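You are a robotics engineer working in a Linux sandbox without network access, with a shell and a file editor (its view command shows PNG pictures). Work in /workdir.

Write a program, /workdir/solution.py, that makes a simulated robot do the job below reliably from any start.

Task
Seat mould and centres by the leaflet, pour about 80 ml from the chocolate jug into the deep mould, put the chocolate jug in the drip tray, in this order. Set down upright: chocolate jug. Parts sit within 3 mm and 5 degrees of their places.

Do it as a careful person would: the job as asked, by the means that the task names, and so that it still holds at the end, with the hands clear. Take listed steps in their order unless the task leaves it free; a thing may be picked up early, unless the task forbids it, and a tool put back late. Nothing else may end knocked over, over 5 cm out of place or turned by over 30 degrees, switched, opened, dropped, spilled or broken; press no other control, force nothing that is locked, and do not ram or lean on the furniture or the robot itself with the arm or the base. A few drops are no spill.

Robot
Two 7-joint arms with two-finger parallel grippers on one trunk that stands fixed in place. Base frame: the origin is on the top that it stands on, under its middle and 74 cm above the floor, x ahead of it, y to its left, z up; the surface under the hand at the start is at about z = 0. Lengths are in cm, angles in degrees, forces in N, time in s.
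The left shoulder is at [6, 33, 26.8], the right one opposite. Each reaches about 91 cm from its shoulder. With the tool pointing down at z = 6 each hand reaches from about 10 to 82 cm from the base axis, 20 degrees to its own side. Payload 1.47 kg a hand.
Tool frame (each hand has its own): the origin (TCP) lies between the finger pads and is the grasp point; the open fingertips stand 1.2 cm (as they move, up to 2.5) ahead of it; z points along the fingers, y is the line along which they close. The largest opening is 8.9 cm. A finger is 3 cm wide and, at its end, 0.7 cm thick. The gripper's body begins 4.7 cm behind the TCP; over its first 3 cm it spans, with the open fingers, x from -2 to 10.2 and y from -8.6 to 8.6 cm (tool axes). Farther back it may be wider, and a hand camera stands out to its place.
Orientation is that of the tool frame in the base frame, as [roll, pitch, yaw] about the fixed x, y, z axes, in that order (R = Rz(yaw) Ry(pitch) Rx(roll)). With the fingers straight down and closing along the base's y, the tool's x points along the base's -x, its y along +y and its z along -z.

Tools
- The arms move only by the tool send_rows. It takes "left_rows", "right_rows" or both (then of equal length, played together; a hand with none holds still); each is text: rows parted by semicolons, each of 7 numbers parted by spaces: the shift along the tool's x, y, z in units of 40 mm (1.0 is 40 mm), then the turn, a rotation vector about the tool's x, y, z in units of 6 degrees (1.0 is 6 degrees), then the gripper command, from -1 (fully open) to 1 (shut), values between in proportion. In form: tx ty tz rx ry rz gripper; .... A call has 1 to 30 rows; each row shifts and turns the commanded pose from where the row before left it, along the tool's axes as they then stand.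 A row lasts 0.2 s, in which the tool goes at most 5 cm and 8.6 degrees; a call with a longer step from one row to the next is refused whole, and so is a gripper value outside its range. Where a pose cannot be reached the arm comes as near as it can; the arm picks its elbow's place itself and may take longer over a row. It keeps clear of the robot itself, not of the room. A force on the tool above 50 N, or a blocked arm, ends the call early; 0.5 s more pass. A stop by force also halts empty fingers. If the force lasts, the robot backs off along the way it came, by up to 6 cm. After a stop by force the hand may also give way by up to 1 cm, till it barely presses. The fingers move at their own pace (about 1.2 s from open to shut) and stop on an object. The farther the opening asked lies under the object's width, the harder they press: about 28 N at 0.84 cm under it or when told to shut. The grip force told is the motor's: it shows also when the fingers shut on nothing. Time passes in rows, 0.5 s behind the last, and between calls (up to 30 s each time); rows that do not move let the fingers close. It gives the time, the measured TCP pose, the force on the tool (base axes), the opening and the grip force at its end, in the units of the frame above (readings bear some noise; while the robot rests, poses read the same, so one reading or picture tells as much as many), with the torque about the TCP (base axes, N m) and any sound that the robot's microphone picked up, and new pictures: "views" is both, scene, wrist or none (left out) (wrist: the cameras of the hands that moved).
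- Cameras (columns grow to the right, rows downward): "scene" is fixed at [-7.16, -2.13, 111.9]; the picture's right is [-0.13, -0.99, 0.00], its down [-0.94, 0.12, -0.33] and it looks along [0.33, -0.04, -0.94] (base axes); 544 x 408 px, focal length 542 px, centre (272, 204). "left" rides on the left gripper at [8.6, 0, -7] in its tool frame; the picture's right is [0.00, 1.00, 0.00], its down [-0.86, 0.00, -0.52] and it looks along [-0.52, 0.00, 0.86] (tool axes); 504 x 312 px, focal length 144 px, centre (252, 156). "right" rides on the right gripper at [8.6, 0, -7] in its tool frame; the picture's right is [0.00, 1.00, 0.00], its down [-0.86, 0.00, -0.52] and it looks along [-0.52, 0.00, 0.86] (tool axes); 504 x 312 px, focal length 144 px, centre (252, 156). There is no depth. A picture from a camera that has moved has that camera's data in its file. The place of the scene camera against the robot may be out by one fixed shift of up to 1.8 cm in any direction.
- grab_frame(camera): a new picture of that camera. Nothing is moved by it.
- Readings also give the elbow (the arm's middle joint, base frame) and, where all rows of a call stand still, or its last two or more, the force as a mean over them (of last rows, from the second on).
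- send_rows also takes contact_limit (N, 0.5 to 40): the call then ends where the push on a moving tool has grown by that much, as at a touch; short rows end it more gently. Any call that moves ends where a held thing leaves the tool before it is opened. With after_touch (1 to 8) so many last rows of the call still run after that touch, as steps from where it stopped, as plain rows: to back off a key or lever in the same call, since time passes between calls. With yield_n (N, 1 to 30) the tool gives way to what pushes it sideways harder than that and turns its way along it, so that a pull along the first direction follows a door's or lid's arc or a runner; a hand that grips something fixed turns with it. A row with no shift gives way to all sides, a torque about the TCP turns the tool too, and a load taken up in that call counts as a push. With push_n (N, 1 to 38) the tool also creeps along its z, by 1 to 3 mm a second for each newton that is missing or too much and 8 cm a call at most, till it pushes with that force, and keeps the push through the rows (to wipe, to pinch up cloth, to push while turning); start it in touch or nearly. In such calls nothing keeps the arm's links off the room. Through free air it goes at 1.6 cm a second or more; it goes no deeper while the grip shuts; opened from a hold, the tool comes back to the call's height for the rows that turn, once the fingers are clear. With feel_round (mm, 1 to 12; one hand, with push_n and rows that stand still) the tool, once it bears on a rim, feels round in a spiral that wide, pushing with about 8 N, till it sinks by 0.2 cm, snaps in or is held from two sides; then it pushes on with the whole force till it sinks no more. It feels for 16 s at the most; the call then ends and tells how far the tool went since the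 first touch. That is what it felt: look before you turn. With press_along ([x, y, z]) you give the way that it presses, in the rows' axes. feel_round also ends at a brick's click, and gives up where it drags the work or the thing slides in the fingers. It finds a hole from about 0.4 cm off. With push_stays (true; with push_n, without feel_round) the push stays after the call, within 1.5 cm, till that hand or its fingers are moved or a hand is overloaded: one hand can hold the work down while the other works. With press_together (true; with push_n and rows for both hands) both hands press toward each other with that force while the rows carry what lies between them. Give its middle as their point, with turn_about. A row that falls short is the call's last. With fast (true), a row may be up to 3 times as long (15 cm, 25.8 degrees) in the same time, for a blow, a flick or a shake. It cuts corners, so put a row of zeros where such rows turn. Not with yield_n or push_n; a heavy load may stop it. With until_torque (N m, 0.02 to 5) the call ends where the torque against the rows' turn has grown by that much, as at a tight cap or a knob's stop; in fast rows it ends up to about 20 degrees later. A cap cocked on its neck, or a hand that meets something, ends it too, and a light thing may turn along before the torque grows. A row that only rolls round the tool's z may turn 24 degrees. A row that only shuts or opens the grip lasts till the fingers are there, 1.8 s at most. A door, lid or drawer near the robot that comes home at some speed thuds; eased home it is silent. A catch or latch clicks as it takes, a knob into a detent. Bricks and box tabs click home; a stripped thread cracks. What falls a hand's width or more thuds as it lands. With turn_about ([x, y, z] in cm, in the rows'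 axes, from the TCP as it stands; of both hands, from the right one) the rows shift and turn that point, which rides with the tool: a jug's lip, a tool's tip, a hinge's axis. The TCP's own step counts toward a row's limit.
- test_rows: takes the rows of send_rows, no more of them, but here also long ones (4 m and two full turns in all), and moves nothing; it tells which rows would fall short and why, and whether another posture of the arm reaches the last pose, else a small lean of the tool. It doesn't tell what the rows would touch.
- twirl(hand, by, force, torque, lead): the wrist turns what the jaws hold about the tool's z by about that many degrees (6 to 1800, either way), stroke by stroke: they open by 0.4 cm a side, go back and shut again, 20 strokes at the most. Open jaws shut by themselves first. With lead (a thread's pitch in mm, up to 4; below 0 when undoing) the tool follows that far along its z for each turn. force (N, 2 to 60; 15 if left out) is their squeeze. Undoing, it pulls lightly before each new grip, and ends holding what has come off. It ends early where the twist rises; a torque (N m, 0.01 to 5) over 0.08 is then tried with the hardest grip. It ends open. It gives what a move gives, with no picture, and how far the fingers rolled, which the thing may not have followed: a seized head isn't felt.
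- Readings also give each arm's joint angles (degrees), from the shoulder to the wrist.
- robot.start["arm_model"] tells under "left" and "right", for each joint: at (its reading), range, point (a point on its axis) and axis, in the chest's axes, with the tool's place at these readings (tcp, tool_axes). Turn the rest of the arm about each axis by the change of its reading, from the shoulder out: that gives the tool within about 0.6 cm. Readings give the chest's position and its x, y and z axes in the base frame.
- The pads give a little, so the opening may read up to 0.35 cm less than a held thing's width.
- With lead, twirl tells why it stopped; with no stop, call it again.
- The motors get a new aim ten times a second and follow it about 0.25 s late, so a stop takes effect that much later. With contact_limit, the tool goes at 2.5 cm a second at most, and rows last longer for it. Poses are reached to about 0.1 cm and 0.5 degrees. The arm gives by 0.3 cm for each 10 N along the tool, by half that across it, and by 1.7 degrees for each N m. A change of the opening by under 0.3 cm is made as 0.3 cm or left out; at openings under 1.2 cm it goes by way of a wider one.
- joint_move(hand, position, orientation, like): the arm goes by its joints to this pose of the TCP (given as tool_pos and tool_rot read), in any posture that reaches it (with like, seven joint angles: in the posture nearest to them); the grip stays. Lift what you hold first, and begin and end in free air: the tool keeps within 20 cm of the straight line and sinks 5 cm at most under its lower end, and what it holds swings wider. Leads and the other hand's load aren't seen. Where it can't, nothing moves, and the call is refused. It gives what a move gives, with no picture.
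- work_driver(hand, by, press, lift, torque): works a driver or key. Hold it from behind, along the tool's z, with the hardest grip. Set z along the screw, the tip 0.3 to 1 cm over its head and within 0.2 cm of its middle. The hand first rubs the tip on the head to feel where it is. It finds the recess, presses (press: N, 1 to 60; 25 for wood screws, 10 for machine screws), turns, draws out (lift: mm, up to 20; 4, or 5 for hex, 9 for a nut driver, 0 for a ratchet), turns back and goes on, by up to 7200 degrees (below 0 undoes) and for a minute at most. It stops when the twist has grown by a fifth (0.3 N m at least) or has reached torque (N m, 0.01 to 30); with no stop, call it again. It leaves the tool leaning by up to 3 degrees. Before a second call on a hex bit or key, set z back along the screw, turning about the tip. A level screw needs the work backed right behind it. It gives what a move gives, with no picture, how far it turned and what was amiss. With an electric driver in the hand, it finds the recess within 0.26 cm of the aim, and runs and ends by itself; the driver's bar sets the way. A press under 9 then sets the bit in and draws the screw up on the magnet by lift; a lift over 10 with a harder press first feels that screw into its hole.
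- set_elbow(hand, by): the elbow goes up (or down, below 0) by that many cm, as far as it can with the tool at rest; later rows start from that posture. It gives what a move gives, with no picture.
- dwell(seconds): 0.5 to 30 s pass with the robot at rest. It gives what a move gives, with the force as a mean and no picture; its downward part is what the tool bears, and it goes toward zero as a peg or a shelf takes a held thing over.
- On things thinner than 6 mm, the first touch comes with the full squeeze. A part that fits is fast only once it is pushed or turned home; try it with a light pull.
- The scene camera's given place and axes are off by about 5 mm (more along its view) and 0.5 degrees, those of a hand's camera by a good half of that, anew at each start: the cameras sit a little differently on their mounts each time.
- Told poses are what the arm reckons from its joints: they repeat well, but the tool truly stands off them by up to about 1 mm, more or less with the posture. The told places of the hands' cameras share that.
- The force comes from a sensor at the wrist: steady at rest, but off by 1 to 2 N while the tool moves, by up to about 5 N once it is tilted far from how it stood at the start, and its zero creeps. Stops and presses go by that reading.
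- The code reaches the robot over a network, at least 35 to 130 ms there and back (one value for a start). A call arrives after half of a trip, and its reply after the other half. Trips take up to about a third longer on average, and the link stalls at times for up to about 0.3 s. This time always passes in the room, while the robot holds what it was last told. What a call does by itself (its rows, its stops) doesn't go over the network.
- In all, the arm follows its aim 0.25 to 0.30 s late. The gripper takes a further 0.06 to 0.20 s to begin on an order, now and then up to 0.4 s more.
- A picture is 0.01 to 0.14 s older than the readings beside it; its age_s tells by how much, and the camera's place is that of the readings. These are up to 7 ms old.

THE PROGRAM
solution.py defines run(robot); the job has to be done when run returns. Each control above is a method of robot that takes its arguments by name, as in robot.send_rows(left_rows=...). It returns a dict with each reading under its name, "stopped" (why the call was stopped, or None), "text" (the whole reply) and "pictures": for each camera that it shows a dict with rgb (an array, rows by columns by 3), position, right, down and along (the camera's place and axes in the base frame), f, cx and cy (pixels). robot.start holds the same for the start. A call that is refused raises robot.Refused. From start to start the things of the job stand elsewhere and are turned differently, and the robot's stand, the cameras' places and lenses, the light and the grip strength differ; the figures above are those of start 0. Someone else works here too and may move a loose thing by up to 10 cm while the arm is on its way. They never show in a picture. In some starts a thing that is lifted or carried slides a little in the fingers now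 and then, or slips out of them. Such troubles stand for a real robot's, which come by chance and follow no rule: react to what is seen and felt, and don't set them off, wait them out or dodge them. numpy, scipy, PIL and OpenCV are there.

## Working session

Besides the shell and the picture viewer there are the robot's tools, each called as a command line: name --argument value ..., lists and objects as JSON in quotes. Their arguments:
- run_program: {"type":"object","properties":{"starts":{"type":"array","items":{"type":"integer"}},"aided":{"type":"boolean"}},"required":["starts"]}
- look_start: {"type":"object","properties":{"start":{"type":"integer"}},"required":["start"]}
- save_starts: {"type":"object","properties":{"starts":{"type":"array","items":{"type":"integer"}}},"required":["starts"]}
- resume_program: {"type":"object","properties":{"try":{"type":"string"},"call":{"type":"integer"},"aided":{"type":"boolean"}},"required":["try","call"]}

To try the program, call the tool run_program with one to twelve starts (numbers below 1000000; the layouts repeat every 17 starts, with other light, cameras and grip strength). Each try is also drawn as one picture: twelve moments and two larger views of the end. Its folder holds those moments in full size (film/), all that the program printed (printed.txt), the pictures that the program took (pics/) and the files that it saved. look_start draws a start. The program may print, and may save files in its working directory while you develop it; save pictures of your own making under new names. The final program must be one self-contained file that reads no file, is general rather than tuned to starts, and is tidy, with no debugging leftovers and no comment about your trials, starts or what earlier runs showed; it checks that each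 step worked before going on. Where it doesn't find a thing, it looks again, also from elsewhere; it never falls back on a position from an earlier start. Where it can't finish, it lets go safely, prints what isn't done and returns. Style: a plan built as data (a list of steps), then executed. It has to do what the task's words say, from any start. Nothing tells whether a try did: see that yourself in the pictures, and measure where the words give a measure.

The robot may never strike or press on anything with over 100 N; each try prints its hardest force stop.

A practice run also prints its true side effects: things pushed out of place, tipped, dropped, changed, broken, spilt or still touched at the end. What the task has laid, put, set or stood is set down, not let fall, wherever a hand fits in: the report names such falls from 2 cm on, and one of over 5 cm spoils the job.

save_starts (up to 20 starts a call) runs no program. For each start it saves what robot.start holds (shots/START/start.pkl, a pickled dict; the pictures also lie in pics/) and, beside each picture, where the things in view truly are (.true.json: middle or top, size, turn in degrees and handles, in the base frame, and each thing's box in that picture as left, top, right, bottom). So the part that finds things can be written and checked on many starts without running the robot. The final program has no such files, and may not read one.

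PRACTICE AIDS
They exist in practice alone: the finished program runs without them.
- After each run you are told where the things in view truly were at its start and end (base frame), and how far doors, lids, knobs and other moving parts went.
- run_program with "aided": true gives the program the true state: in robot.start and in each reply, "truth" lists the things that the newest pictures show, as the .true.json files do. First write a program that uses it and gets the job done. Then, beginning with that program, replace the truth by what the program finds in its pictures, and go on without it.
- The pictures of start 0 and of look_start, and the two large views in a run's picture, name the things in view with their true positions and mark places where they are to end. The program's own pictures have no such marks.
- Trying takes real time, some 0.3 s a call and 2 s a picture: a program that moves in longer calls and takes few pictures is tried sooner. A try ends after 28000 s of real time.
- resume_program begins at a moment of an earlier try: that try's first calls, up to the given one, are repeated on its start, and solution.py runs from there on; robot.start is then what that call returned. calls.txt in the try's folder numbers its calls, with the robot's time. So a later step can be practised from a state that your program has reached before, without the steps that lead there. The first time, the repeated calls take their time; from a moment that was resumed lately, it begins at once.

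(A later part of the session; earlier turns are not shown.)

```bash
cd /workdir && cat src/00_head.py src/10_geometry.py src/20_things.py
```

```text
"""Makes a batch of chocolates with a two-armed robot.

The mould and the centres are seated as the leaflet shows, chocolate is poured
over them, and the jug is stood in the drip tray. Everything is found with the
hand cameras. Lengths are in cm, angles in degrees, forces in N, volumes in ml.
"""

import itertools
from collections import Counter
from contextlib import suppress
from copy import copy
from dataclasses import dataclass, replace
from functools import cached_property

import cv2
import numpy as np
from scipy.ndimage import map_coordinates
from scipy.optimize import brentq, least_squares
from scipy.spatial.transform import Rotation


class Setback(Exception):
    """An attempt did not work out."""


class Blocked(Setback):
    """An arm cannot make a move."""
# ---------------------------------------------------------------- geometry

X, Y, Z = np.eye(3)


def turn(axis, angle):
    """Rotation matrices about unit axes; both arguments may be batches."""
    axis = np.asarray(axis, float)
    angle = np.radians(np.asarray(angle, float))[..., None, None]
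    cross = np.cross(np.eye(3), axis[..., None, :])
    return np.eye(3) + np.sin(angle) * cross + (1 - np.cos(angle)) * (cross @ cross)


def spin(vector):
    """The rotation matrix of a rotation vector."""
    return Rotation.from_rotvec(vector, degrees=True).as_matrix()


def length(v):
    return np.linalg.norm(v, axis=-1)


def unit(v):
    return np.asarray(v, float) / np.maximum(length(v), 1e-9)[..., None]


def dot(a, b):
    return (a * b).sum(-1)


def wrap(angle, period=360.0):
    return (angle + period / 2) % period - period / 2


def toward(heading):
    """The level unit vector (or vectors) of a heading."""
    angle = np.radians(heading)
    return np.stack([np.cos(angle), np.sin(angle), 0 * angle], -1)


def bearing(v):
    return float(np.degrees(np.arctan2(v[1], v[0])))


def at_height(point, z):
    return np.array([point[0], point[1], z], float)


def apart(a, b):
    """The level distance between two points."""
    return float(np.hypot(a[0] - b[0], a[1] - b[1]))


def angle_about(axis, a, b):
    """The turn about an axis that brings a nearest to b."""
    return np.degrees(np.arctan2(dot(axis, np.cross(a, b)), dot(a, b) - dot(axis, a) * dot(axis, b)))


def turns_giving(axis, a, b, value):
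    """Both turns of a about an axis after which a . b equals value; nan where there is none."""
    fixed = dot(axis, a) * dot(axis, b)
    size = np.hypot(dot(axis, np.cross(a, b)), dot(a, b) - fixed)
    with np.errstate(invalid="ignore", divide="ignore"):
        spread = np.degrees(np.arccos((value - fixed) / size))
    middle = angle_about(axis, a, b)
    return np.stack([middle + spread, middle - spread])


@dataclass(frozen=True, eq=False)
class Frame:
    """A rigid placement: an origin and axes (the columns of rot)."""

    pos: np.ndarray
    rot: np.ndarray

    @staticmethod
    def level(pos, yaw):
        return Frame(np.asarray(pos, float), turn(Z, yaw))

    @property
    def yaw(self):
        return bearing(self.rot[:, 0])

    @property
    def tilt(self):
        return float(np.degrees(np.arccos(np.clip(self.rot[2, 2], -1, 1))))

    def out(self, points):
        return np.asarray(points, float) @ self.rot.T + self.pos

    def into(self, points):
        return (np.asarray(points, float) - self.pos) @ self.rot

    def __matmul__(self, other):
        return Frame(self.out(other.pos), self.rot @ other.rot)

    def inverse(self):
        return Frame(-self.pos @ self.rot, self.rot.T)

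    def nudged(self, change):
        """Shifted by change[:3] and turned by change[3:], both in its own axes."""
        return self @ Frame(change[:3], spin(change[3:]))


ORIGIN = Frame.level(np.zeros(3), 0)


@dataclass(frozen=True, eq=False)
class Pose:
    """A tool pose whose fingers close along a level line.

    The camera's side faces `heading`. At pitch 0 the fingers point down; a
    positive pitch swings them toward the heading, with the camera on top.
    """

    pos: np.ndarray
    heading: float
    pitch: float = 0.0

    @staticmethod
    def of(frame):
        heading = bearing(frame.rot[:, 1]) + 90
        along = frame.rot[:, 2]
        return Pose(frame.pos, heading, float(np.degrees(np.arctan2(along @ toward(heading), -along[2]))))

    @cached_property
    def frame(self):
        return Frame(self.pos, turn(Z, self.heading) @ np.diag([1.0, -1.0, -1.0]) @ turn(Y, self.pitch))

    def moved(self, shift):
        return replace(self, pos=self.pos + shift)

    def raised(self, by):
        return self.moved(by * Z)

    def backed(self, by):
        return self.moved(-by * self.frame.rot[:, 2])


def pose_with(point, place, heading, pitch=0.0):
    """The pose that has a point given in tool axes at a place."""
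    place = np.asarray(place, float)
    return Pose(place - Pose(np.zeros(3), heading, pitch).frame.out(point), heading, pitch)


class Kinematics:
    """One arm's joints, from the robot's own model of them."""

    def __init__(self, start, hand):
        model = start["arm_model"][hand]
        chest, origin = np.array(start["chest axes"]), np.array(start["chest position"])
        self.zero = np.array(model["at"])
        self.low, self.high = np.array(model["range"]).T
        self.point = np.array(model["point"]) @ chest + origin
        self.axis = unit(np.array(model["axis"]) @ chest)
        self.tcp = np.array(model["tcp"]) @ chest + origin
        self.rot = Rotation.from_matrix((np.array(model["tool_axes"]) @ chest).T).as_matrix()
        self.shoulder = self.point[0]
        self.side = np.sign(self.shoulder[1])

    def chain(self, q):
        """For a batch of postures: the joints' and the TCP's places, and how each link is turned."""
        rots, places = [np.tile(np.eye(3), (len(q), 1, 1))], [np.tile(self.shoulder, (len(q), 1))]
        for j, link in enumerate(np.diff([*self.point, self.tcp], axis=0)):
            rots.append(rots[-1] @ turn(self.axis[j], q[:, j] - self.zero[j]))
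            places.append(places[-1] + rots[-1] @ link)
        return np.stack(places, 1), np.stack(rots[1:], 1)

    def tools(self, q):
        places, rots = self.chain(q)
        return [Frame(place, rot @ self.rot) for place, rot in zip(places[:, 7], rots[:, 6])]

    def links(self, q):
        """Centres of spheres of LINK_RADIUS that cover the arm; its elbow and wrist stand out on the outer side."""
        places, rots = self.chain(q)
        top, elbow, wrist = places[:, 2], places[:, 3], places[:, 4]
        elbow_out, wrist_out = (self.side * rots[:, j] @ self.axis[j] for j in (3, 5))
        fore = rots[:, 4] @ (self.axis[4] * np.sign(self.axis[4] @ (self.point[4] - self.point[3])))
        return np.stack([top, elbow, elbow + 8 * elbow_out, wrist - 26 * fore + 7 * elbow_out, wrist - 18 * fore,
                         wrist - 9 * fore + 4.5 * wrist_out, wrist + 5.5 * wrist_out, wrist], 1)

    def track(self, q, frames):
        """The postures that the arm goes through in rows: it moves its joints as little as it can."""
        postures = []
        for frame in frames:
            for _ in range(2):
                places, rots = (part[0] for part in self.chain(q[None]))
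                axes = np.einsum("jab,jb->ja", rots, self.axis)
                rates = np.hstack([np.radians(np.cross(axes, places[7] - places[:7])), axes]).T
                miss = Rotation.from_matrix(frame.rot @ (rots[6] @ self.rot).T).as_rotvec(degrees=True)
                q = q + np.linalg.lstsq(rates, np.r_[frame.pos - places[7], miss], rcond=1e-3)[0]
            postures.append(q)
        return np.array(postures)

    def postures(self, tool):
        """Postures that give a tool frame, sampled more finely near the easiest and where the upper arm is upright."""
        coarse = self.solve(tool, np.arange(self.low[6], self.high[6], 3.0))
        if not len(coarse):
            return coarse
        middles = coarse[[self.strain(coarse).argmin(), abs(coarse[:, 1]).argmin()], 6]
        return np.concatenate([coarse, self.solve(tool, np.add.outer(middles, np.arange(-3, 3, 0.2)).ravel())])

    def solve(self, tool, last_joint):
        """All postures within the joints' ranges that give a tool frame, for some angles of the last joint."""
        a, elbow, wrist = self.axis, self.point[3], self.point[5]
        d7 = last_joint - self.zero[6]
        whole = tool.rot @ self.rot.T
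        six = whole @ turn(a[6], -d7)
        reach = tool.pos + whole @ (self.point[6] - self.tcp) + six @ (wrist - self.point[6]) - self.shoulder
        fore, upper = wrist - elbow, elbow - self.shoulder
        d4 = turns_giving(a[3], fore, upper, (dot(reach, reach) - fore @ fore - upper @ upper) / 2)
        d4 = np.where(abs(wrap(d4[0] + self.zero[3] - 100)) < abs(wrap(d4[1] + self.zero[3] - 100)), *d4)
        bend = turn(a[3], d4)
        line, aim = unit(upper + bend @ fore), unit(reach)
        normal = unit(np.cross(line, aim))
        swing = turn(normal, angle_about(normal, line, aim))
        three = turn(aim, turns_giving(aim, swing @ bend @ a[4], six @ a[5], a[4] @ a[5])) @ swing
        rest = np.swapaxes(three @ bend, -1, -2) @ six
        d5 = angle_about(a[4], a[5], rest @ a[5])
        d6 = angle_about(a[5], a[4], turn(a[4], -d5) @ rest @ a[4])
        d2 = turns_giving(a[1], a[2], a[0], dot(three @ a[2], a[0]))
        d1 = angle_about(a[0], turn(a[1], d2) @ a[2], three @ a[2])
        d3 = angle_about(a[2], a[1], turn(a[1], -d2) @ turn(a[0], -d1) @ three @ a[1])
        q = np.stack(np.broadcast_arrays(d1, d2, d3, d4, d5, d6, d7), -1).reshape(-1, 7) + self.zero
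        middle = (self.low + self.high) / 2
        q = wrap(q - middle) + middle
        return q[self.slack(q).min(1, initial=np.inf) > 5]

    def slack(self, q):
        return np.minimum(q - self.low, self.high - q)

    def strain(self, q):
        """How far postures are from an easy one: elbow up, no joint near its end, arm neither stretched nor folded."""
        return ((q[..., 2] / 70) ** 2 + (q[..., 4] / 90) ** 2 + (q[..., 6] / 150) ** 4
                + 2 * np.exp(-self.slack(q) / 10).sum(-1)
                + np.exp((35 - q[..., 3]) / 10) + np.exp((q[..., 3] - 170) / 4))
# ---------------------------------------------------------------- the things and the hand


@dataclass(frozen=True)
class Prism:
    """A rounded rectangle about (x, y), drawn out from low to high; a cylinder if the corners take up the sides."""

    long: float
    wide: float
    low: float
    high: float
    corner: float = 0.0
    x: float = 0.0
    y: float = 0.0

    @property
    def core(self):
        return np.array([self.long, self.wide]) / 2 - self.corner

    def distance(self, points):
        """Signed distance from the surface, negative inside."""
        over = abs(points[..., :2] - (self.x, self.y)) - self.core
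        side = length(np.maximum(over, 0)) + np.minimum(over.max(-1), 0) - self.corner
        cap = np.maximum(self.low - points[..., 2], points[..., 2] - self.high)
        return np.hypot(np.maximum(side, 0), np.maximum(cap, 0)) + np.minimum(np.maximum(side, cap), 0)

    def outline(self, step):
        """Points round the rectangle at z = 0, anticlockwise, and their outward normals."""
        corners = np.array([[1, -1], [1, 1], [-1, 1], [-1, -1], [1, -1]]) * self.core
        points, headings = [], []
        for side, (a, b) in enumerate(zip(corners, corners[1:])):
            straight, bent = round(length(b - a) / step), round(self.corner * np.pi / 2 / step)
            points += [a + (b - a) * (i + 0.5) / straight for i in range(straight)] + [b] * bent
            headings += [90.0 * side] * straight + [90 * (side + (i + 0.5) / bent) for i in range(bent)]
        normals = toward(np.array(headings))
        return np.pad(np.array(points) + (self.x, self.y), ((0, 0), (0, 1))) + self.corner * normals, normals

    def skin(self, step):
        """Points on the lower and upper edge."""
        points = self.outline(step)[0]
        return np.concatenate([points + self.low * Z, points + self.high * Z])


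def cylinder(radius, low, high):
    return Prism(2 * radius, 2 * radius, low, high, radius)


@dataclass(eq=False)
class Thing:
    name: str
    frame: Frame
    parts: tuple

    @cached_property
    def radius(self):
        return max(length(np.array([abs(p.x) + p.long / 2, abs(p.y) + p.wide / 2, max(-p.low, p.high)]))
                   for p in self.parts)

    def distance(self, points):
        local = self.frame.into(points)
        return np.min([part.distance(local) for part in self.parts], 0)


TABLE = "table"
CENTRE = cylinder(1.05, -1.0, 1.0)
BOARD = Prism(22.0, 17.0, 0.0, 0.8, 0.3)
TRAY = Prism(12.0, 10.0, 0.0, 1.35, 2.0)
TRAY_FLOOR = 0.4
CARRIER = Prism(25.0, 17.0, 0.0, 0.55)
CARRIER_BARS = Prism(21.4, 14.0, 0.0, 1.4)
MOULD = Prism(19.8, 12.0, 0.0, 1.9)
MOULD_SQUASH = 0.86  # its width in a firm grip, as a share
MOULD_TABS = Prism(23.8, 3.5, 1.6, 1.9, 1.0)
MOULD_REST = Prism(19.4, 12.0, 0.0, 2.0)
CAVITY = Prism(3.8, 2.8, 0.35, 1.5)
CAVITIES = {(row, column): replace(CAVITY, x=4.6 * (column - 1.5), y=3.6 * (1 - row))
            for row in range(3) for column in range(4)}
JUG = cylinder(2.85, 0.0, 8.5)
JUG_BORE, JUG_FLOOR, SPOUT_LENGTH = 2.75, 0.1, 0.84
JUG_SPOUT = Prism(2.0, 2.0, 7.0, 8.5, 1.0, x=2.7)
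JUG_HANDLE = Prism(3.6, 0.8, 2.4, 7.8, x=-4.6)
SHEET = Prism(42.0, 29.7, -0.1, 0.0, y=14.85)
SHEET_LEAN = Frame(np.zeros(3), turn(X, 61))
DRAWING_SCALE = 0.555  # of the leaflet's view from above
STEP_ICONS = ((-3.9, 19.4), (6.1, 19.6), (-24.1, 6.3))  # from the middle of that view
SHEET_STAND = Prism(42.0, 29.7, -14.0, 0.0, y=14.85)
WALL = Prism(60.0, 400.0, 0.0, 200.0, x=30.0)
TRUNK = (cylinder(5.2, 0, 8), Prism(17.4, 6.2, 7.8, 10.6, 0.5, x=-1.5), Prism(20.0, 5.0, 10, 110, 2.0, x=-8.0))
ARM_BASE = (cylinder(6.6, 0, 2), cylinder(5.2, 0, 32))

MOULD_WALLS = (replace(MOULD, high=CAVITY.high),
               *(replace(MOULD, wide=0.4, y=side * 5.8) for side in (1, -1)),
               *(replace(MOULD_TABS, long=2.4, x=side * 10.7) for side in (1, -1)),
               *(replace(MOULD, long=0.4, x=side * 9.7) for side in (1, -1)))
PARTS = {"board": (BOARD,), "tray": (TRAY,), "carrier": (CARRIER, CARRIER_BARS), "mould": MOULD_WALLS,
         "jug": (JUG, JUG_SPOUT, JUG_HANDLE), "leaflet": (SHEET_STAND,)}

LINK_RADIUS = 5.0
FULL_OPENING = 8.89
FINGER_WIDTH = 3.0
CAMERA_PLACE = np.array([8.6, 0.0, -7.0])
SIGHT_LINE = turn(Y, -10) @ Z


def fingertip(opening):
    """How far the fingertips stand ahead of the TCP."""
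    return float(np.interp(opening, [0.0, 2.0, 3.2, 4.4, 5.7, FULL_OPENING], [2.53, 2.54, 2.49, 2.38, 2.18, 1.25]))


def grid(xs, ys, zs, *rest):
    return np.array([(*point, *rest) for point in itertools.product(xs, ys, zs)], float)


def hand_spheres(opening):
    """Spheres (x, y, z, radius) in tool axes that cover the hand; those of the bulky parts include a margin."""
    tip, inner = fingertip(opening), opening / 2
    across = np.linspace(-FINGER_WIDTH / 2, FINGER_WIDTH / 2, 5)
    finger = np.concatenate([grid(across, [inner, inner + 0.7], [tip, tip - 0.9], 0.0),
                             grid(across[::2], [inner + 0.1, inner + 1.2], [tip - 2.0, tip - 3.4], 0.1),
                             grid([-0.8, 0.8], [inner + 1.5], [tip - 5.0], 1.3),
                             grid([-0.6, 0.6], [inner / 2 + 4.0], [-4.6], 1.6)])
    return np.concatenate([finger, finger * [1, -1, 1, 1],
                           grid([0], np.linspace(-6.6, 6.6, 7), [-7.0], 2.7),
                           [(8.6, 0, -7.2, 2.9), (7.0, 0, -10.0, 2.0), (5.5, 0, -13.0, 2.0)],
                           grid([0], [-2.5, 2.5], [-10.5], 4.0),
                           grid([0], [0], [-15.0, -19.0, -24.0], LINK_RADIUS)])
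```

```bash
cd /workdir && cat src/40_arms.py
```

```text
# ---------------------------------------------------------------- the arms

TRAVEL_ROOM, WIDE_BERTH = 1.0, 3.5  # the least gap round a moving hand, and the gap that an empty one tries to keep
LINK_ROOM = 0.8
SHOULDER_BULGE, PARKED_RADIUS = 8.7, 6.4
HOVER = 4.0
SHOULDER_UP = -np.eye(7)[1]
MOST_EFFORT, MOST_USES = 3.0, 4
STEADY, GENTLE, SLOW, CREEP = (2.0, 6.0), (1.0, 4.0), (0.45, 1.2), (0.18, 1.0)  # cm and degrees a row


def as_path(poses):
    """Poses as the lines (x, y, z, heading, pitch) of an array."""
    path = np.array([[*pose.pos, pose.heading, pose.pitch] for pose in poses])
    path[:, 3] = np.unwrap(path[:, 3], period=360)
    return path


def paced(path, pace):
    """The poses along a path in equal steps of at most pace = (cm, degrees), without its start."""
    steps = np.diff(path, axis=0)
    marks = np.cumsum([0, *np.maximum(length(steps[:, :3]) / pace[0], length(steps[:, 3:]) / pace[1]) + 1e-6])
    stops = np.linspace(0, marks[-1], int(marks[-1]) + 2)[1:]
    lines = np.stack([np.interp(stops, marks, column) for column in path.T], 1)
    return [Pose(line[:3], *line[3:]) for line in lines]


def frames_of(poses):
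    return [pose.frame for pose in poses]


def detours(start, goal):
    """Lists of poses by which to go from one pose to another: directly, then up, across and down."""
    yield [start, goal]
    top = max(start.pos[2], goal.pos[2])
    for height in [top] + [height for height in (11, 15, 23, 37) if height > top + 1]:
        raised = [replace(pose, pos=at_height(pose.pos, height)) for pose in (start, goal) if height > pose.pos[2] + 0.5]
        if raised:
            yield [start, *raised, goal]


class Arm:
    """One arm with its hand and camera."""

    def __init__(self, rig, hand):
        self.rig, self.hand = rig, hand
        self.model = Kinematics(rig.robot.start, hand)
        self.camera = Camera()
        self.asked = FULL_OPENING
        self.held, self.hold, self.origin, self.width = None, None, None, 0.0
        self.sightings = []
        self.home = Pose(self.model.shoulder * Y + (48, 0, 37), 0.0, 10.0)
        postures = self.model.postures(self.home.frame)
        self.home_posture = postures[self.model.strain(postures).argmin()]
        links = self.model.links(self.home_posture[None])[0]
        housing = self.model.shoulder - SHOULDER_BULGE * self.model.side * Y
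        column = self.model.shoulder * (1, 1, 0) + grid([0.0, 1.2], [-1.2, 1.2], range(4, 27, 4))
        self.parked = np.vstack([links, np.linspace(housing, links[0], 7)[:-1], column,
                                 (housing + self.model.shoulder) / 2,
                                 self.home.frame.out(grid([0], [-5, 5], [-3, -10]))])

    # What the arm knows

    def reading(self, name):
        return self.rig.readings[f"{self.hand}_{name}"]

    @property
    def frame(self):
        rot = Rotation.from_euler("xyz", self.reading("tool_rot"), degrees=True).as_matrix()
        return Frame(np.array(self.reading("tool_pos")), rot)

    @property
    def pose(self):
        return Pose.of(self.frame)

    @property
    def posture(self):
        return np.array(self.reading("joint angles"))

    @property
    def has_jug(self):
        return self.held is not None and self.held.name == "jug"

    def azimuth(self, point):
        return bearing(point - self.model.shoulder)

    def twist(self, pose):
        return wrap(pose.heading - self.azimuth(pose.pos))

    def unhandiness(self, point):
        return abs(apart(point, self.model.shoulder) - 45) / 25 + 0.4 * (self is not self.rig.active)

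    # What it could do

    def gaps(self, points, touching=()):
        """How far points are from everything but the load and what may be touched, with the other arm at its home."""
        between = length(points[..., None, :] - self.rig.other(self).parked).min(-1) - PARKED_RADIUS
        return np.minimum(self.rig.gaps(points, (self.held, *touching)), between)

    def rooms(self, frames, opening=None, touching=()):
        """The gap round the hand at each frame: as it is, with what it holds, or else empty at that opening."""
        spheres, inland = hand_spheres(self.asked if opening is None else opening), np.inf
        if self.held and opening is None:
            load = self.hold.out(np.concatenate([part.skin(0.8) for part in self.held.parts]))
            spheres = np.concatenate([spheres, np.pad(load, ((0, 0), (0, 1)))])
            inland = self.rig.inland(np.array([frame.out(self.hold.pos) for frame in frames])) - 2
        points = np.array([frame.out(spheres[:, :3]) for frame in frames])
        return np.minimum((self.gaps(points, touching) - spheres[:, 3]).min(1), inland)

    def room(self, frames, opening=None, touching=()):
        return self.rooms(frames, opening, touching).min()

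    @property
    def berth(self):
        return TRAVEL_ROOM if self.held else WIDE_BERTH

    def clears(self, frames, berth):
        """Whether a way keeps a gap round the hand, as far as its ends allow."""
        rooms, places = self.rooms(frames), np.array([frame.pos for frame in frames])
        allowed = [rooms[end] - 0.1 + 0.2 * length(places - places[end]) for end in (0, -1)]
        return all(rooms >= np.min(allowed, 0).clip(max=berth))

    def link_room(self, postures):
        """The least gap round the arm in each of some postures."""
        return self.gaps(self.model.links(postures)).min(-1) - LINK_RADIUS

    def links_clear(self, postures):
        """Whether the arm keeps its distance through some postures, as far as the first allows."""
        rooms = self.link_room(postures)
        return rooms.min() > min(LINK_ROOM, rooms[0] - 0.1)

    def easiest(self, pose, near=None):
        """The easiest posture for a pose that keeps the arm clear, and its effort: infinite if there is none."""
        postures = self.model.postures(pose.frame)
        efforts = self.model.strain(postures)
        postures, efforts = postures[efforts < MOST_EFFORT], efforts[efforts < MOST_EFFORT]
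        if not len(postures):
            return None, np.inf
        room = self.link_room(postures)
        efforts = np.where(room > LINK_ROOM + 0.3, efforts + ramp(room, 4.0, LINK_ROOM), np.inf)
        best = (efforts + (0 if near is None else (abs(postures - near).max(1) / 200) ** 2)).argmin()
        return postures[best], efforts[best]

    def effort(self, *poses):
        """How awkward the worst of some poses is for this arm."""
        worst = 0.0
        for pose in poses:
            worst = max(worst, self.easiest(pose)[1]) if worst < np.inf else worst
        return worst

    def toil(self, pose, opening, touching=(), least=0.03):
        """How awkward and how tight it is to come down on a pose with the empty hand; infinite if it cannot be done."""
        room = self.room(frames_of([pose.raised(by) for by in (0, 1.5, HOVER)]), opening, touching)
        return self.effort(pose, pose.raised(HOVER)) + 1.5 * ramp(room, 0.9, 0) if room > least else np.inf

    def can_follow(self, poses, posture):
        """Whether rows from a posture through some poses keep the joints off their ends and the arm off everything."""
        postures = np.vstack([posture, self.model.track(posture, frames_of(poses))])
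        return (self.model.slack(postures[1:]).min() > 4 and abs(np.diff(postures, axis=0)).max() < 15
                and self.model.strain(postures[1:]).max() < MOST_EFFORT + 2 and self.links_clear(postures))

    def posture_for(self, pose, then=(), near=None):
        """An easy posture for a pose from which rows can go on through some more; None if there is none."""
        poses = [pose, *paced(as_path([pose, *then]), STEADY)]
        for hint, back in itertools.product([None] if near is None else [near, None], (poses[:1], poses[::-1])):
            posture, effort = self.easiest(back[0], hint)
            if effort < np.inf:
                posture = self.model.track(posture, frames_of(back))[-1]
                if self.can_follow(poses, posture):
                    return posture
        return None

    def can_swing(self, a, b, widest, berth):
        """Whether, between two postures, the arm and the hand keep clear and a jug stays level."""
        postures = np.linspace(a, b, int(abs(a - b).max() / 2) + 3)
        frames = self.model.tools(postures)
        if self.has_jug and max((frame @ self.hold).tilt for frame in frames) > 20:
            return False
        return (self.stray(a, b) < widest and self.model.slack(b).min() > 4 and self.links_clear(postures)
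                and self.clears(frames, berth))

    def stray(self, a, b):
        """How far the tool leaves its straight way between two postures; sinking under it counts fourfold."""
        places = self.model.chain(np.linspace(a, b, 21))[0][:, 7]
        return max(length(places - np.linspace(places[0], places[-1], 21)).max(),
                   4 * (places[[0, -1], 2].min() - places[:, 2].min()))

    # Moving in rows

    def rows(self, poses):
        frames = [self.frame] + frames_of(poses)
        steps = [a.inverse() @ b for a, b in zip(frames, frames[1:])]
        return [[*step.pos / 4, *Rotation.from_matrix(step.rot).as_rotvec(degrees=True) / 6] for step in steps]

    def send(self, rows, **options):
        grip = 1 - 2 * self.asked / FULL_OPENING
        text = "; ".join(" ".join(f"{value:.5f}" for value in (*row, grip)) for row in rows)
        return self.rig.call("send_rows", **{f"{self.hand}_rows": text}, **options)["stopped"]

    def play(self, poses, **options):
        """Goes through poses, one a row, and returns why it stopped early, if it did."""
        levelling = np.array(self.rows([self.pose])[0])
        if length(levelling) > 0.5:
            count = int(length(levelling)) + 1
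            self.send([levelling / count] * count)
        for first in range(0, len(poses), 29):
            stopped = self.send(self.rows(poses[first:first + 29]) + [[0] * 6], **options)
            if stopped:
                return stopped
        return None

    def confirm(self, goal, stopped=None):
        if stopped:
            raise Setback(f"the {self.hand} arm was stopped: {stopped}")
        if length(self.frame.pos - goal.pos) > 1.0:
            raise Blocked(f"the {self.hand} arm fell short of {np.round(goal.pos)}")

    def follow(self, path, pace):
        poses = paced(path, pace)
        self.confirm(poses[-1], self.play(poses))

    def escort(self, path):
        """Follows a path with the jug in short, guarded stretches and looks after each whether it has slid."""
        poses = paced(path, GENTLE)
        for first in range(0, len(poses), 4):
            stretch = poses[first:first + 4]
            self.confirm(stretch[-1], self.play(stretch, contact_limit=5.0))
            self.check_jug()

    def line(self, goal, pace=STEADY):
        self.follow(as_path([self.pose, goal]), pace)

    def rise(self, by, pace=STEADY):
        self.line(self.pose.raised(by), pace)

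    def feel(self, goal, limit, creep=1.8):
        """Goes down to a pose, the last stretch very slowly, until it meets that force; returns whether it did."""
        start = self.pose
        brink = goal.raised(np.clip(start.pos[2] - goal.pos[2], 0, creep))
        poses = paced(as_path([start, brink]), SLOW) + paced(as_path([brink, goal]), CREEP)
        if self.play(poses, contact_limit=limit):
            return True
        self.confirm(goal)
        return False

    def settle(self, goal):
        """Makes up for what the arm has missed a pose by."""
        for _ in range(3):
            if apart(self.frame.pos, goal.pos) > 0.04:
                self.line(goal, CREEP)

    def sweep(self, start, goal, bulge=0.0):
        """A path between two poses that bulges to its left by so much, with the hand turning evenly on the arm."""
        shares = np.linspace(0, 1, 25)[:, None]
        left = unit(np.cross(Z, goal.pos - start.pos))
        points = start.pos + shares * (goal.pos - start.pos) + bulge * np.sin(np.pi * shares) * left
        heading = np.unwrap([self.azimuth(point) for point in points], period=360)
        heading += np.linspace(self.twist(start), self.twist(goal), 25)
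        return np.column_stack([points, heading, np.linspace(start.pitch, goal.pitch, 25)])

    def row_way(self, goal, then=(), ceiling=np.inf):
        """The legs of the lowest clear way in rows to a pose, from which they can go on; None if there is none."""
        start = self.pose
        bulges = [bulge for bulge in (0, 5, -5, 10, -10, 16, -16, 24, -24) if abs(bulge) <= apart(start.pos, goal.pos)]
        ways = [stops for stops in detours(start, goal) if max(stop.pos[2] for stop in stops) < ceiling]
        onward = paced(as_path([goal, *then]), STEADY)
        for stops, bulge, late in itertools.product(ways, bulges, range(1 + (abs(goal.pitch - start.pitch) > 30))):
            if late:
                arrival = next(i for i, stop in enumerate(stops) if i and apart(stop.pos, goal.pos) < 0.01)
                stops = [*stops[:arrival], replace(stops[arrival], pitch=start.pitch), *stops[arrival:]]
            legs = [self.sweep(a, b, bulge) for a, b in zip(stops, stops[1:])]
            poses = paced(np.concatenate(legs), (1.2, 5.0))
            if self.clears(frames_of([start, *poses]), self.berth) and self.can_follow(poses + onward, self.posture):
                return legs
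        return None

    # Moving by the joints

    def swing(self, posture):
        """Goes into a posture; a wide swing is made in halves."""
        if self.stray(self.posture, posture) > 16:
            self.swing((self.posture + posture) / 2)
            return self.swing(posture)
        goal = self.model.tools(posture[None])[0]
        orientation = Rotation.from_matrix(goal.rot).as_euler("xyz", degrees=True)
        reply = self.rig.call("joint_move", hand=self.hand, position=goal.pos.tolist(),
                              orientation=orientation.tolist(), like=posture.tolist())
        self.confirm(goal, reply["stopped"])
        if self.has_jug:
            self.check_jug()

    def routes(self, goal, then):
        """Lists of postures by which the arm might swing to a pose, the lowest and shortest first."""
        start = self.pose
        *halfway, heading, pitch = self.sweep(start, goal)[12]
        ways = list(detours(start, goal))
        ways += [[start, Pose(at_height(halfway, z), heading, pitch), goal] for z in (15, 25, 37)]
        ways += [[*out, *back[1:]] for out in detours(start, self.home) for back in detours(self.home, goal)]
        for stops in ways:
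            postures = [self.posture]
            for stop in stops[1:]:
                postures.append(self.posture_for(stop, then if stop is goal else (), postures[-1]))
                if postures[-1] is None:
                    break
            else:
                yield postures
                if len(postures) == 2:
                    a, b = postures
                    yield from ([a, a + lift, b + lift, b] for lift in np.outer((15, 30), SHOULDER_UP))

    def joint_way(self, goal, then=()):
        """The postures of a clear way by the joints to a pose, for choice without wide swings; None if there is none."""
        limits = (16, self.berth), (40, self.berth), (40, TRAVEL_ROOM)
        for (widest, berth), routes in zip(limits, itertools.tee(self.routes(goal, then), len(limits))):
            for postures in routes:
                rooms = self.rooms(self.model.tools(np.array(postures)))
                if (rooms.min() > min(TRAVEL_ROOM, rooms[0], rooms[-1]) - 0.1
                        and all(self.can_swing(a, b, widest, berth) for a, b in zip(postures, postures[1:]))):
                    return postures[1:]
        return None

    def grow(self, tree, aim, steps):
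        """Adds to a tree of ways some short swings toward a posture; returns the way that gets nearest."""
        way = min(tree, key=lambda way: length(way[-1] - aim))
        for _ in range(steps):
            posture = way[-1] + (aim - way[-1]) * 15 / max(abs(aim - way[-1]).max(), 15)
            if not (length(aim - way[-1]) > 0.1 and self.room(self.model.tools(posture[None])) > TRAVEL_ROOM
                    and self.can_swing(way[-1], posture, 16, TRAVEL_ROOM)):
                break
            way = [*way, posture]
            tree.append(way)
        return way

    def winding_way(self, goal, then=()):
        """The postures of a way out of or into a tight place, searched for at random from both ends; or None."""
        end, random = self.posture_for(goal, then), np.random.default_rng(0)
        if end is None:
            return None
        trees = [[self.posture]], [[end]]
        for first in [0, 1] * 200:
            aim = random.dirichlet([0.5] * 3) @ [self.posture, end, self.home_posture] + random.normal(0, 20, 7)
            one = self.grow(trees[first], aim, 2)
            other = self.grow(trees[1 - first], one[-1], 20)
            if length(one[-1] - other[-1]) <= 0.1:
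                return self.shortened((one + other[-2::-1])[::-1 if first else 1])
        return None

    def shortened(self, postures):
        """The postures after the first that a way cannot do without."""
        skip = next(i for i in range(len(postures) - 1, 0, -1)
                    if i == 1 or self.can_swing(postures[0], postures[i], 16, self.berth))
        return [postures[skip], *(self.shortened(postures[skip:]) if skip < len(postures) - 1 else ())]

    # Getting somewhere

    def travel(self, goal, then=(), pace=STEADY):
        """Goes to a pose in free air: with a load for choice in rows, which keep it level, else by the joints."""
        follow = self.escort if self.has_jug else lambda leg: self.follow(leg, pace)
        means = [(self.joint_way, self.swing), (self.row_way, follow)]
        for plan, move in [*means[::-1 if self.held else 1], (self.winding_way, self.swing)]:
            way = plan(goal, then)
            if way:
                with suppress(Blocked):
                    for part in way:
                        move(part)
                    return
        raise Blocked(f"the {self.hand} arm finds no clear way to {np.round(goal.pos)}")

    def go(self, goal, then=(), pace=STEADY):
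        self.rig.give_way_to(self)
        self.travel(goal, then, pace)

    def withdraw(self):
        """Rises until the hand and its load are in free air."""
        rooms = self.rooms([self.pose.raised(by).frame for by in range(14)])
        height = np.argmax(rooms > min(self.berth + 0.2, rooms.max() - 0.05))
        if height:
            self.rise(height, GENTLE)

    def go_home(self):
        if length(self.frame.pos - self.home.pos) > 1:
            self.travel(self.home)

    # The hand and its camera

    def grip(self, opening):
        if opening != self.asked:
            self.asked = opening
            self.send([[0] * 6])

    def squeeze(self):
        """The grip force; a small one is read several times."""
        forces = [self.reading("grasp_force")]
        while np.mean(forces) < 1.0 - 0.2 * len(forces) and len(forces) < 4:
            self.rig.dwell(0.5)
            forces.append(self.reading("grasp_force"))
        return np.mean(forces)

    def is_gripping(self):
        return self.reading("opening") > max(self.width - 0.6, 1.2) and self.squeeze() > 0.18

    def take(self, thing):
        """Notes that a thing rides with the hand, as it now stands to it."""
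        if thing is not self.held:
            self.origin, self.width, self.sightings = thing.frame, self.reading("opening"), []
        self.held, self.hold = thing, self.frame.inverse() @ thing.frame

    def sight_jug(self):
        """Measures where the jug in the hand is."""
        view = self.look().past_fingers()
        found = slid_jug(view, self.held.frame)
        if found.support < LEAST_SUPPORT["jug"]:
            raise Setback("the jug does not sit in the hand as it should")
        self.sightings.append((view, found.frame))
        return found.frame

    def measure_jug(self):
        self.held.frame = self.sight_jug()
        self.take(self.held)

    def check_jug(self):
        """Looks whether the jug has slid; if it seems so, once more with the arm at rest."""
        for _ in range(2):
            if length(self.sight_jug().pos - self.held.frame.pos) < 0.22:
                return
            self.rig.dwell(1.0)
        self.measure_jug()
        raise Setback("the jug has slid in the hand")

    def let_go(self, opening):
        self.held = None
        self.grip(opening)

    def look(self):
        picture = self.rig.call("grab_frame", camera=self.hand)["pictures"][self.hand]
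        return View(picture, self.camera, self.frame, self.reading("opening"))


class Rig:
    """The robot, its latest readings and the things round it."""

    def __init__(self, robot):
        self.robot, self.readings = robot, dict(robot.start)
        self.arms = [Arm(self, "left"), Arm(self, "right")]
        self.active, self.chosen, self.last_choice = None, Counter(), None
        self.table, self.things = None, []
        self.fixtures = [Thing("trunk", ORIGIN, TRUNK)]
        self.fixtures += [Thing("arm base", Frame.level(at_height(arm.model.shoulder, 0), 0), ARM_BASE)
                          for arm in self.arms]

    def call(self, control, **arguments):
        try:
            reply = getattr(self.robot, control)(**arguments)
        except self.robot.Refused as refusal:
            raise Blocked(f"{control} was refused: {refusal}") from None
        self.readings.update(reply)
        for arm in self.arms:
            if arm.held:
                arm.held.frame = arm.frame @ arm.hold
        return reply

    def dwell(self, seconds):
        self.call("dwell", seconds=seconds)

    def gaps(self, points, touching=()):
        """How far points are from the table, the fixtures and all things but those that may be touched."""
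        gaps = np.full(points.shape[:-1], np.inf) if TABLE in touching else points[..., 2]
        low, high = points.reshape(-1, 3).min(0), points.reshape(-1, 3).max(0)
        for thing in self.things + self.fixtures:
            near = length(thing.frame.pos - np.clip(thing.frame.pos, low, high)) < thing.radius + 10
            if near and thing not in touching:
                gaps = np.minimum(gaps, thing.distance(points))
        return gaps

    def inland(self, points):
        """How far points are inside the table's edge."""
        return -flat_distance(self.table.parts, self.table.frame.into(points))

    def other(self, arm):
        return self.arms[arm is self.arms[0]]

    def give_way_to(self, arm):
        """Sends the other arm home before this one works."""
        self.other(arm).go_home()
        self.active = arm

    def observe(self, point, distance, heading=None, pitch=10.0, arms=None):
        """Looks at a point from about that distance, heading and pitch; at pitch 10 straight from above."""
        options = []
        for arm, farther, turned, tipped in itertools.product(arms or self.arms, (0, 6, 14), range(-180, 180, 20),
                                                              (0, -15, 15, 30)):
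            facing = turned + (arm.azimuth(point) if heading is None else heading)
            pose = pose_with(CAMERA_PLACE + (distance + farther) * SIGHT_LINE, point, facing, pitch + tipped)
            cost = farther / 3 + abs(tipped) / 10 + abs(turned) / (150 if heading is None else 40)
            options.append((cost + arm.unhandiness(point), arm, pose))
        feasible = ((arm, pose) for _, arm, pose in sorted(options, key=lambda option: option[0])
                    if arm.room([pose.frame]) > TRAVEL_ROOM + 0.5 and arm.effort(pose) < 1.6)
        for arm, pose in itertools.islice(feasible, 6):
            with suppress(Blocked):
                arm.go(pose)
                return arm.look()
        raise Blocked(f"no hand can look at {np.round(point)}")

    def choose(self, options):
        """The cheapest of some (cost, arm, pose, ...); one that was chosen before counts as dearer each time."""
        def key(option):
            _, arm, pose = option[:3]
            return arm.hand, *np.round([*pose.pos / 2, pose.heading % 360 / 30, pose.pitch / 10])

        options = [option for option in options if option[0] < np.inf and self.chosen[key(option)] < MOST_USES]
        if not options:
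            return None
        best = min(options, key=lambda option: option[0] + 0.6 * self.chosen[key(option)])
        self.last_choice = key(best)
        self.chosen[self.last_choice] += 1
        return best[1:]

    def rule_out_last_choice(self):
        self.chosen[self.last_choice] = MOST_USES
```

```bash
cd /workdir && cat src/64_jug.py
```

```text
# ---------------------------------------------------------------- the jug

GRIP_HEIGHT, JUG_HOVER = 6.5, 7.0
LIP = np.array([2.82 + SPOUT_LENGTH, 0.0, JUG.high])
MOST_TILT = 89.9
JUG_AREA = np.pi * JUG_BORE ** 2
CLINGING = 12.5  # what stays in a tilted jug beyond the level of its lip
TRAY_LEEWAY = Prism(5.0, 3.0, -1.0, 1.0, 0.8)  # where on the tray's floor the jug's axis may stand
ANY_SLANT = tuple(itertools.product((0, 180, 30, -30, 150, 210), (0, 20, 35)))  # turn and pitch of grips
POURING_SLANTS = ((0, 35), (0, 45), (0, 55))
ROUNDABOUT = 20.0  # the cost of a way on which the jug would have to swing high


def kept_at(tilt):
    """How much chocolate stays in the jug at a tilt."""
    across = np.linspace(-JUG_BORE, JUG_BORE, 200)
    depths = np.maximum(JUG.high - JUG_FLOOR - (JUG_BORE - across) * np.tan(np.radians(tilt)), 0)
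    return CLINGING + np.trapezoid(2 * depths * np.sqrt(JUG_BORE ** 2 - across ** 2), across)


def tilt_keeping(amount):
    return brentq(lambda tilt: kept_at(tilt) - amount, 1, MOST_TILT) if amount > kept_at(MOST_TILT) else MOST_TILT


def jug_grip(jug, turned, pitch):
    return Pose(jug.out(GRIP_HEIGHT * Z), jug.yaw + turned, pitch)


def pouring_poses(bench, hold, heading, tilts=(0, 10, 25, 40, 65, MOST_TILT)):
    """Poses that tilt the jug from beside the carrier, its lip coming over the middle as low as the centres allow."""
    carrier, spheres, poses = bench["carrier"].frame, hand_spheres(2 * JUG.corner), []
    aside = brentq(lambda by: flat_distance([CARRIER], -by * toward(heading - carrier.yaw)) - 4.5, 0, 30) - LIP[0]
    for tilt in tilts:
        rot = turn(Z, heading) @ turn(Y, tilt)
        jug = Frame(carrier.pos - aside * ramp(tilt, 40, 10) * toward(heading) - rot @ LIP, rot)
        pose = holding_at(jug, hold)
        lowest = min(underside(bench["jug"], jug), (pose.frame.out(spheres[:, :3])[:, 2] - spheres[:, 3]).min())
        poses.append(pose.raised(CARRYING_HEIGHT - lowest))
    return poses


def cheapest_first(bench, arm, hold, ways):
    """Sorts the (cost, poses) that can be done, counting how far the wrist has to turn to get there."""
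    twist = arm.twist(holding_at(bench["jug"].frame, hold))
    ways = ((cost + abs(arm.twist(poses[0]) - twist) / 200, poses) for cost, poses in ways if cost < np.inf)
    return sorted(ways, key=lambda way: way[0])


def tray_ways(bench, arm, hold):
    """The (cost, poses) of standing the jug in the tray."""
    tray, ways = bench["tray"].frame, []
    outward = arm.azimuth(tray.pos)
    for twist, short in itertools.product(range(-150, 151, 30), (0, 1.0, 1.8, 2.5, 3.2)):
        heading = outward + twist
        axis = tray.pos + 0.9 * toward(heading) - short * toward(outward)
        if TRAY_LEEWAY.distance(tray.into(axis)) < 0:
            pose = holding_at(Frame.level(at_height(axis, TRAY_FLOOR), heading), hold)
            ways.append((arm.toil(pose, FULL_OPENING, (bench["jug"],), 0.5) + short / 2,
                         [pose.raised(JUG_CARRYING_HEIGHT - TRAY_FLOOR), pose]))
    return cheapest_first(bench, arm, hold, ways)


def pouring_ways(bench, arm, hold):
    """The (cost, poses) of tilting the jug, which had best begin above the bare table and go on to the tray."""
    jug, ways = bench["jug"], []
    later = min([4.0] + [cost for cost, _ in tray_ways(bench, arm, hold)])
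    for twist in range(-120, 121, 20):
        poses = pouring_poses(bench, hold, arm.azimuth(bench["carrier"].frame.pos) + twist)
        below = at_height(poses[0].frame.out(hold.pos), 0.5)
        if (arm.room(frames_of(poses), 2 * JUG.corner, (jug,)) > 0.8 and bench.inland(below) > 4
                and arm.posture_for(poses[0], poses[1:]) is not None):
            crowding = ramp(bench.gaps(below, (TABLE, jug)), 4.5, 2.5)
            ways.append((arm.effort(poses[0], poses[-1]) + crowding + later, poses))
    return cheapest_first(bench, arm, hold, ways)


def plain_way(arm, grip, ways):
    """The cheapest of some (cost, poses) to which rows lead straight on from a grip, with the poses on the way."""
    for cost, poses in ways[:10]:
        lifted = replace(grip, pos=at_height(grip.pos, poses[0].pos[2]))
        onward = [lifted, *paced(arm.sweep(lifted, poses[0]), STEADY), *poses[1:]]
        posture = arm.posture_for(grip.raised(JUG_HOVER), [grip, *onward])
        if posture is not None and arm.model.strain(posture) < MOST_EFFORT:
            return cost, onward
    return ROUNDABOUT + min((cost for cost, _ in ways), default=np.inf), []


def grip_jug(bench, arm, grip, turned, onward=()):
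    """Grips the jug round its body, looking before and after, and lifts it."""
    jug = bench["jug"]
    arm.grip(FULL_OPENING)
    arm.go(grip.raised(JUG_HOVER), [grip, *onward])
    for _ in range(2):
        bench.check_place("jug", arm.look(), SHIFTS, 1.0)
        if arm.feel(jug_grip(jug.frame, turned, grip.pitch), 3.0, 0.5):
            raise Setback("a finger met something by the jug")
    arm.grip(0.0)
    arm.take(jug)
    check_grip(arm)
    arm.measure_jug()
    lift(arm)


def jug_grips(bench, slants):
    """Every (cost, arm, grip, turned) by which the jug can be gripped at one of some (turned, pitch)."""
    for arm, (turned, pitch) in itertools.product(bench.arms, slants):
        grip = jug_grip(bench["jug"].frame, turned, pitch)
        toil = arm.toil(grip, FULL_OPENING, (), 0.3) + arm.effort(grip.raised(JUG_HOVER)) / 4
        if toil < np.inf:
            yield toil, arm, grip, turned


def turn_jug(bench):
    """Stands the jug on a free place with its handle toward the arm, if it can."""
    jug = bench["jug"]
    ways = list(jug_grips(bench, ANY_SLANT))
    for arm, grip, turned in filter(None, (bench.choose(ways) for _ in ways)):
        hold = grip.frame.inverse() @ jug.frame
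        goals = resting_poses(bench, arm, jug, hold, grip.pitch, 7.5, turned + np.array([0, 30, -30]))
        if goals:
            grip_jug(bench, arm, grip, turned)
            set_down(arm, handiest(arm, goals))
            return


def take_jug(bench, slants, ways):
    """Picks the jug up so that it has a plain way on, of ways(bench, arm, hold); turns it first if there is none."""
    for dearest in (ROUNDABOUT, ROUNDABOUT, np.inf):
        bench.locate("jug", 16)
        options = []
        for toil, arm, grip, turned in jug_grips(bench, slants):
            cost, onward = plain_way(arm, grip, ways(bench, arm, grip.frame.inverse() @ bench["jug"].frame))
            options.append((toil + cost + abs(grip.pitch - 45) / 30, arm, grip, turned, onward))
        option = bench.choose(option for option in options if option[0] < dearest)
        if option:
            grip_jug(bench, *option)
            return option[0]
        turn_jug(bench)
    raise Setback("there is no fit grip on the jug")


def carry_jug(bench, arm, ways):
    """Brings the jug to the first pose of one of some (cost, poses), for choice by a low way; returns those poses."""
    low_ways = (way for ceiling in (12, 16) for way in ways[:12] if arm.row_way(way[1][0], way[1][1:], ceiling))
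    for _, poses in itertools.islice(itertools.chain(low_ways, ways), 8):
        with suppress(Blocked):
            arm.go(poses[0], poses[1:])
            return poses
    raise Setback("there is no way on for the jug")


def gauge(bench, arm):
    """How much chocolate is in the jug that a hand holds upright; None if no surface shows."""
    bench.dwell(2.0)
    for _ in range(2):
        arm.check_jug()
    levels = [level for level in itertools.starmap(chocolate_level, arm.sightings[-6:]) if level is not None]
    return JUG_AREA * max(np.median(levels) - JUG_FLOOR, 0) if levels else None


def tip_jug(bench, arm, heading, onset, tilt):
    """Tilts the jug, slowly from where it is about to run, lets it run dry and drip off, and rights it."""
    bench.check_place("carrier", arm.look())
    rising, running = (pouring_poses(bench, arm.hold, heading, np.linspace(a, b, 12))
                       for a, b in ((0, onset), (onset, tilt)))
    arm.line(rising[0], GENTLE)
    try:
        arm.escort(as_path(rising))
        arm.follow(as_path(running), SLOW)
        bench.dwell(12.0)
        arm.follow(as_path(running[::-1]), GENTLE)
        bench.dwell(2.0)
        arm.escort(as_path(rising[::-1]))
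    except Setback:
        arm.rise(max(CARRYING_HEIGHT + 1 - underside(arm.held, arm.held.frame), 0), GENTLE)
        arm.line(rising[0].raised(max(CARRYING_HEIGHT - underside(arm.held, rising[0].frame @ arm.hold), 0)), GENTLE)
        raise
    finally:
        arm.sightings = []


def pour(bench, amount):
    """Pours by tilting the jug just so far that the rest stays in, gauges that rest, and tops up if need be."""
    if bench.first_fill is not None:
        bench.locate("carrier", 26)
    elif bench.mould_in_doubt:
        refind_mould(bench)
    bench.locate("tray", 20)
    arm = take_jug(bench, POURING_SLANTS, pouring_ways)
    carry_jug(bench, arm, pouring_ways(bench, arm, arm.hold))
    heading = arm.held.frame.yaw
    if bench.first_fill is None:
        check_mould(bench, arm.look())
        bench.first_fill = gauge(bench, arm)
    if bench.first_fill is None:
        raise Setback("no chocolate shows in the jug")
    rest = max(bench.first_fill - amount, 0)
    onset, tilt = tilt_keeping(bench.first_fill) - 8, tilt_keeping(rest)
    tip_jug(bench, arm, heading, onset, tilt)
    left = gauge(bench, arm)
    if left is None or left > rest + 7:
        tip_jug(bench, arm, heading, onset, min(tilt + 3, MOST_TILT))
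        left = gauge(bench, arm)
    if left is not None and left > rest + 20:
        raise Setback("too little has run out of the jug")


def jug_is_in_tray(bench):
    jug, tray = bench["jug"], bench["tray"]
    return (bench.measure(tray, [bench.locate("jug", 16)])
            and TRAY_LEEWAY.distance(tray.frame.into(at_height(jug.frame.pos, 0))) < 0.5)


def stand_jug_in_tray(bench):
    arm = next((arm for arm in bench.arms if arm.held), None)
    if arm and plain_way(arm, arm.pose, tray_ways(bench, arm, arm.hold))[0] > ROUNDABOUT:
        put_back(bench, arm)
    if not (arm and arm.held):
        if jug_is_in_tray(bench):
            return
        bench.locate("tray", 20)
        arm = take_jug(bench, ANY_SLANT + POURING_SLANTS, tray_ways)
    set_down(arm, carry_jug(bench, arm, tray_ways(bench, arm, arm.hold))[-1])
    if not jug_is_in_tray(bench):
        raise Setback("the jug does not stand in the tray")
```

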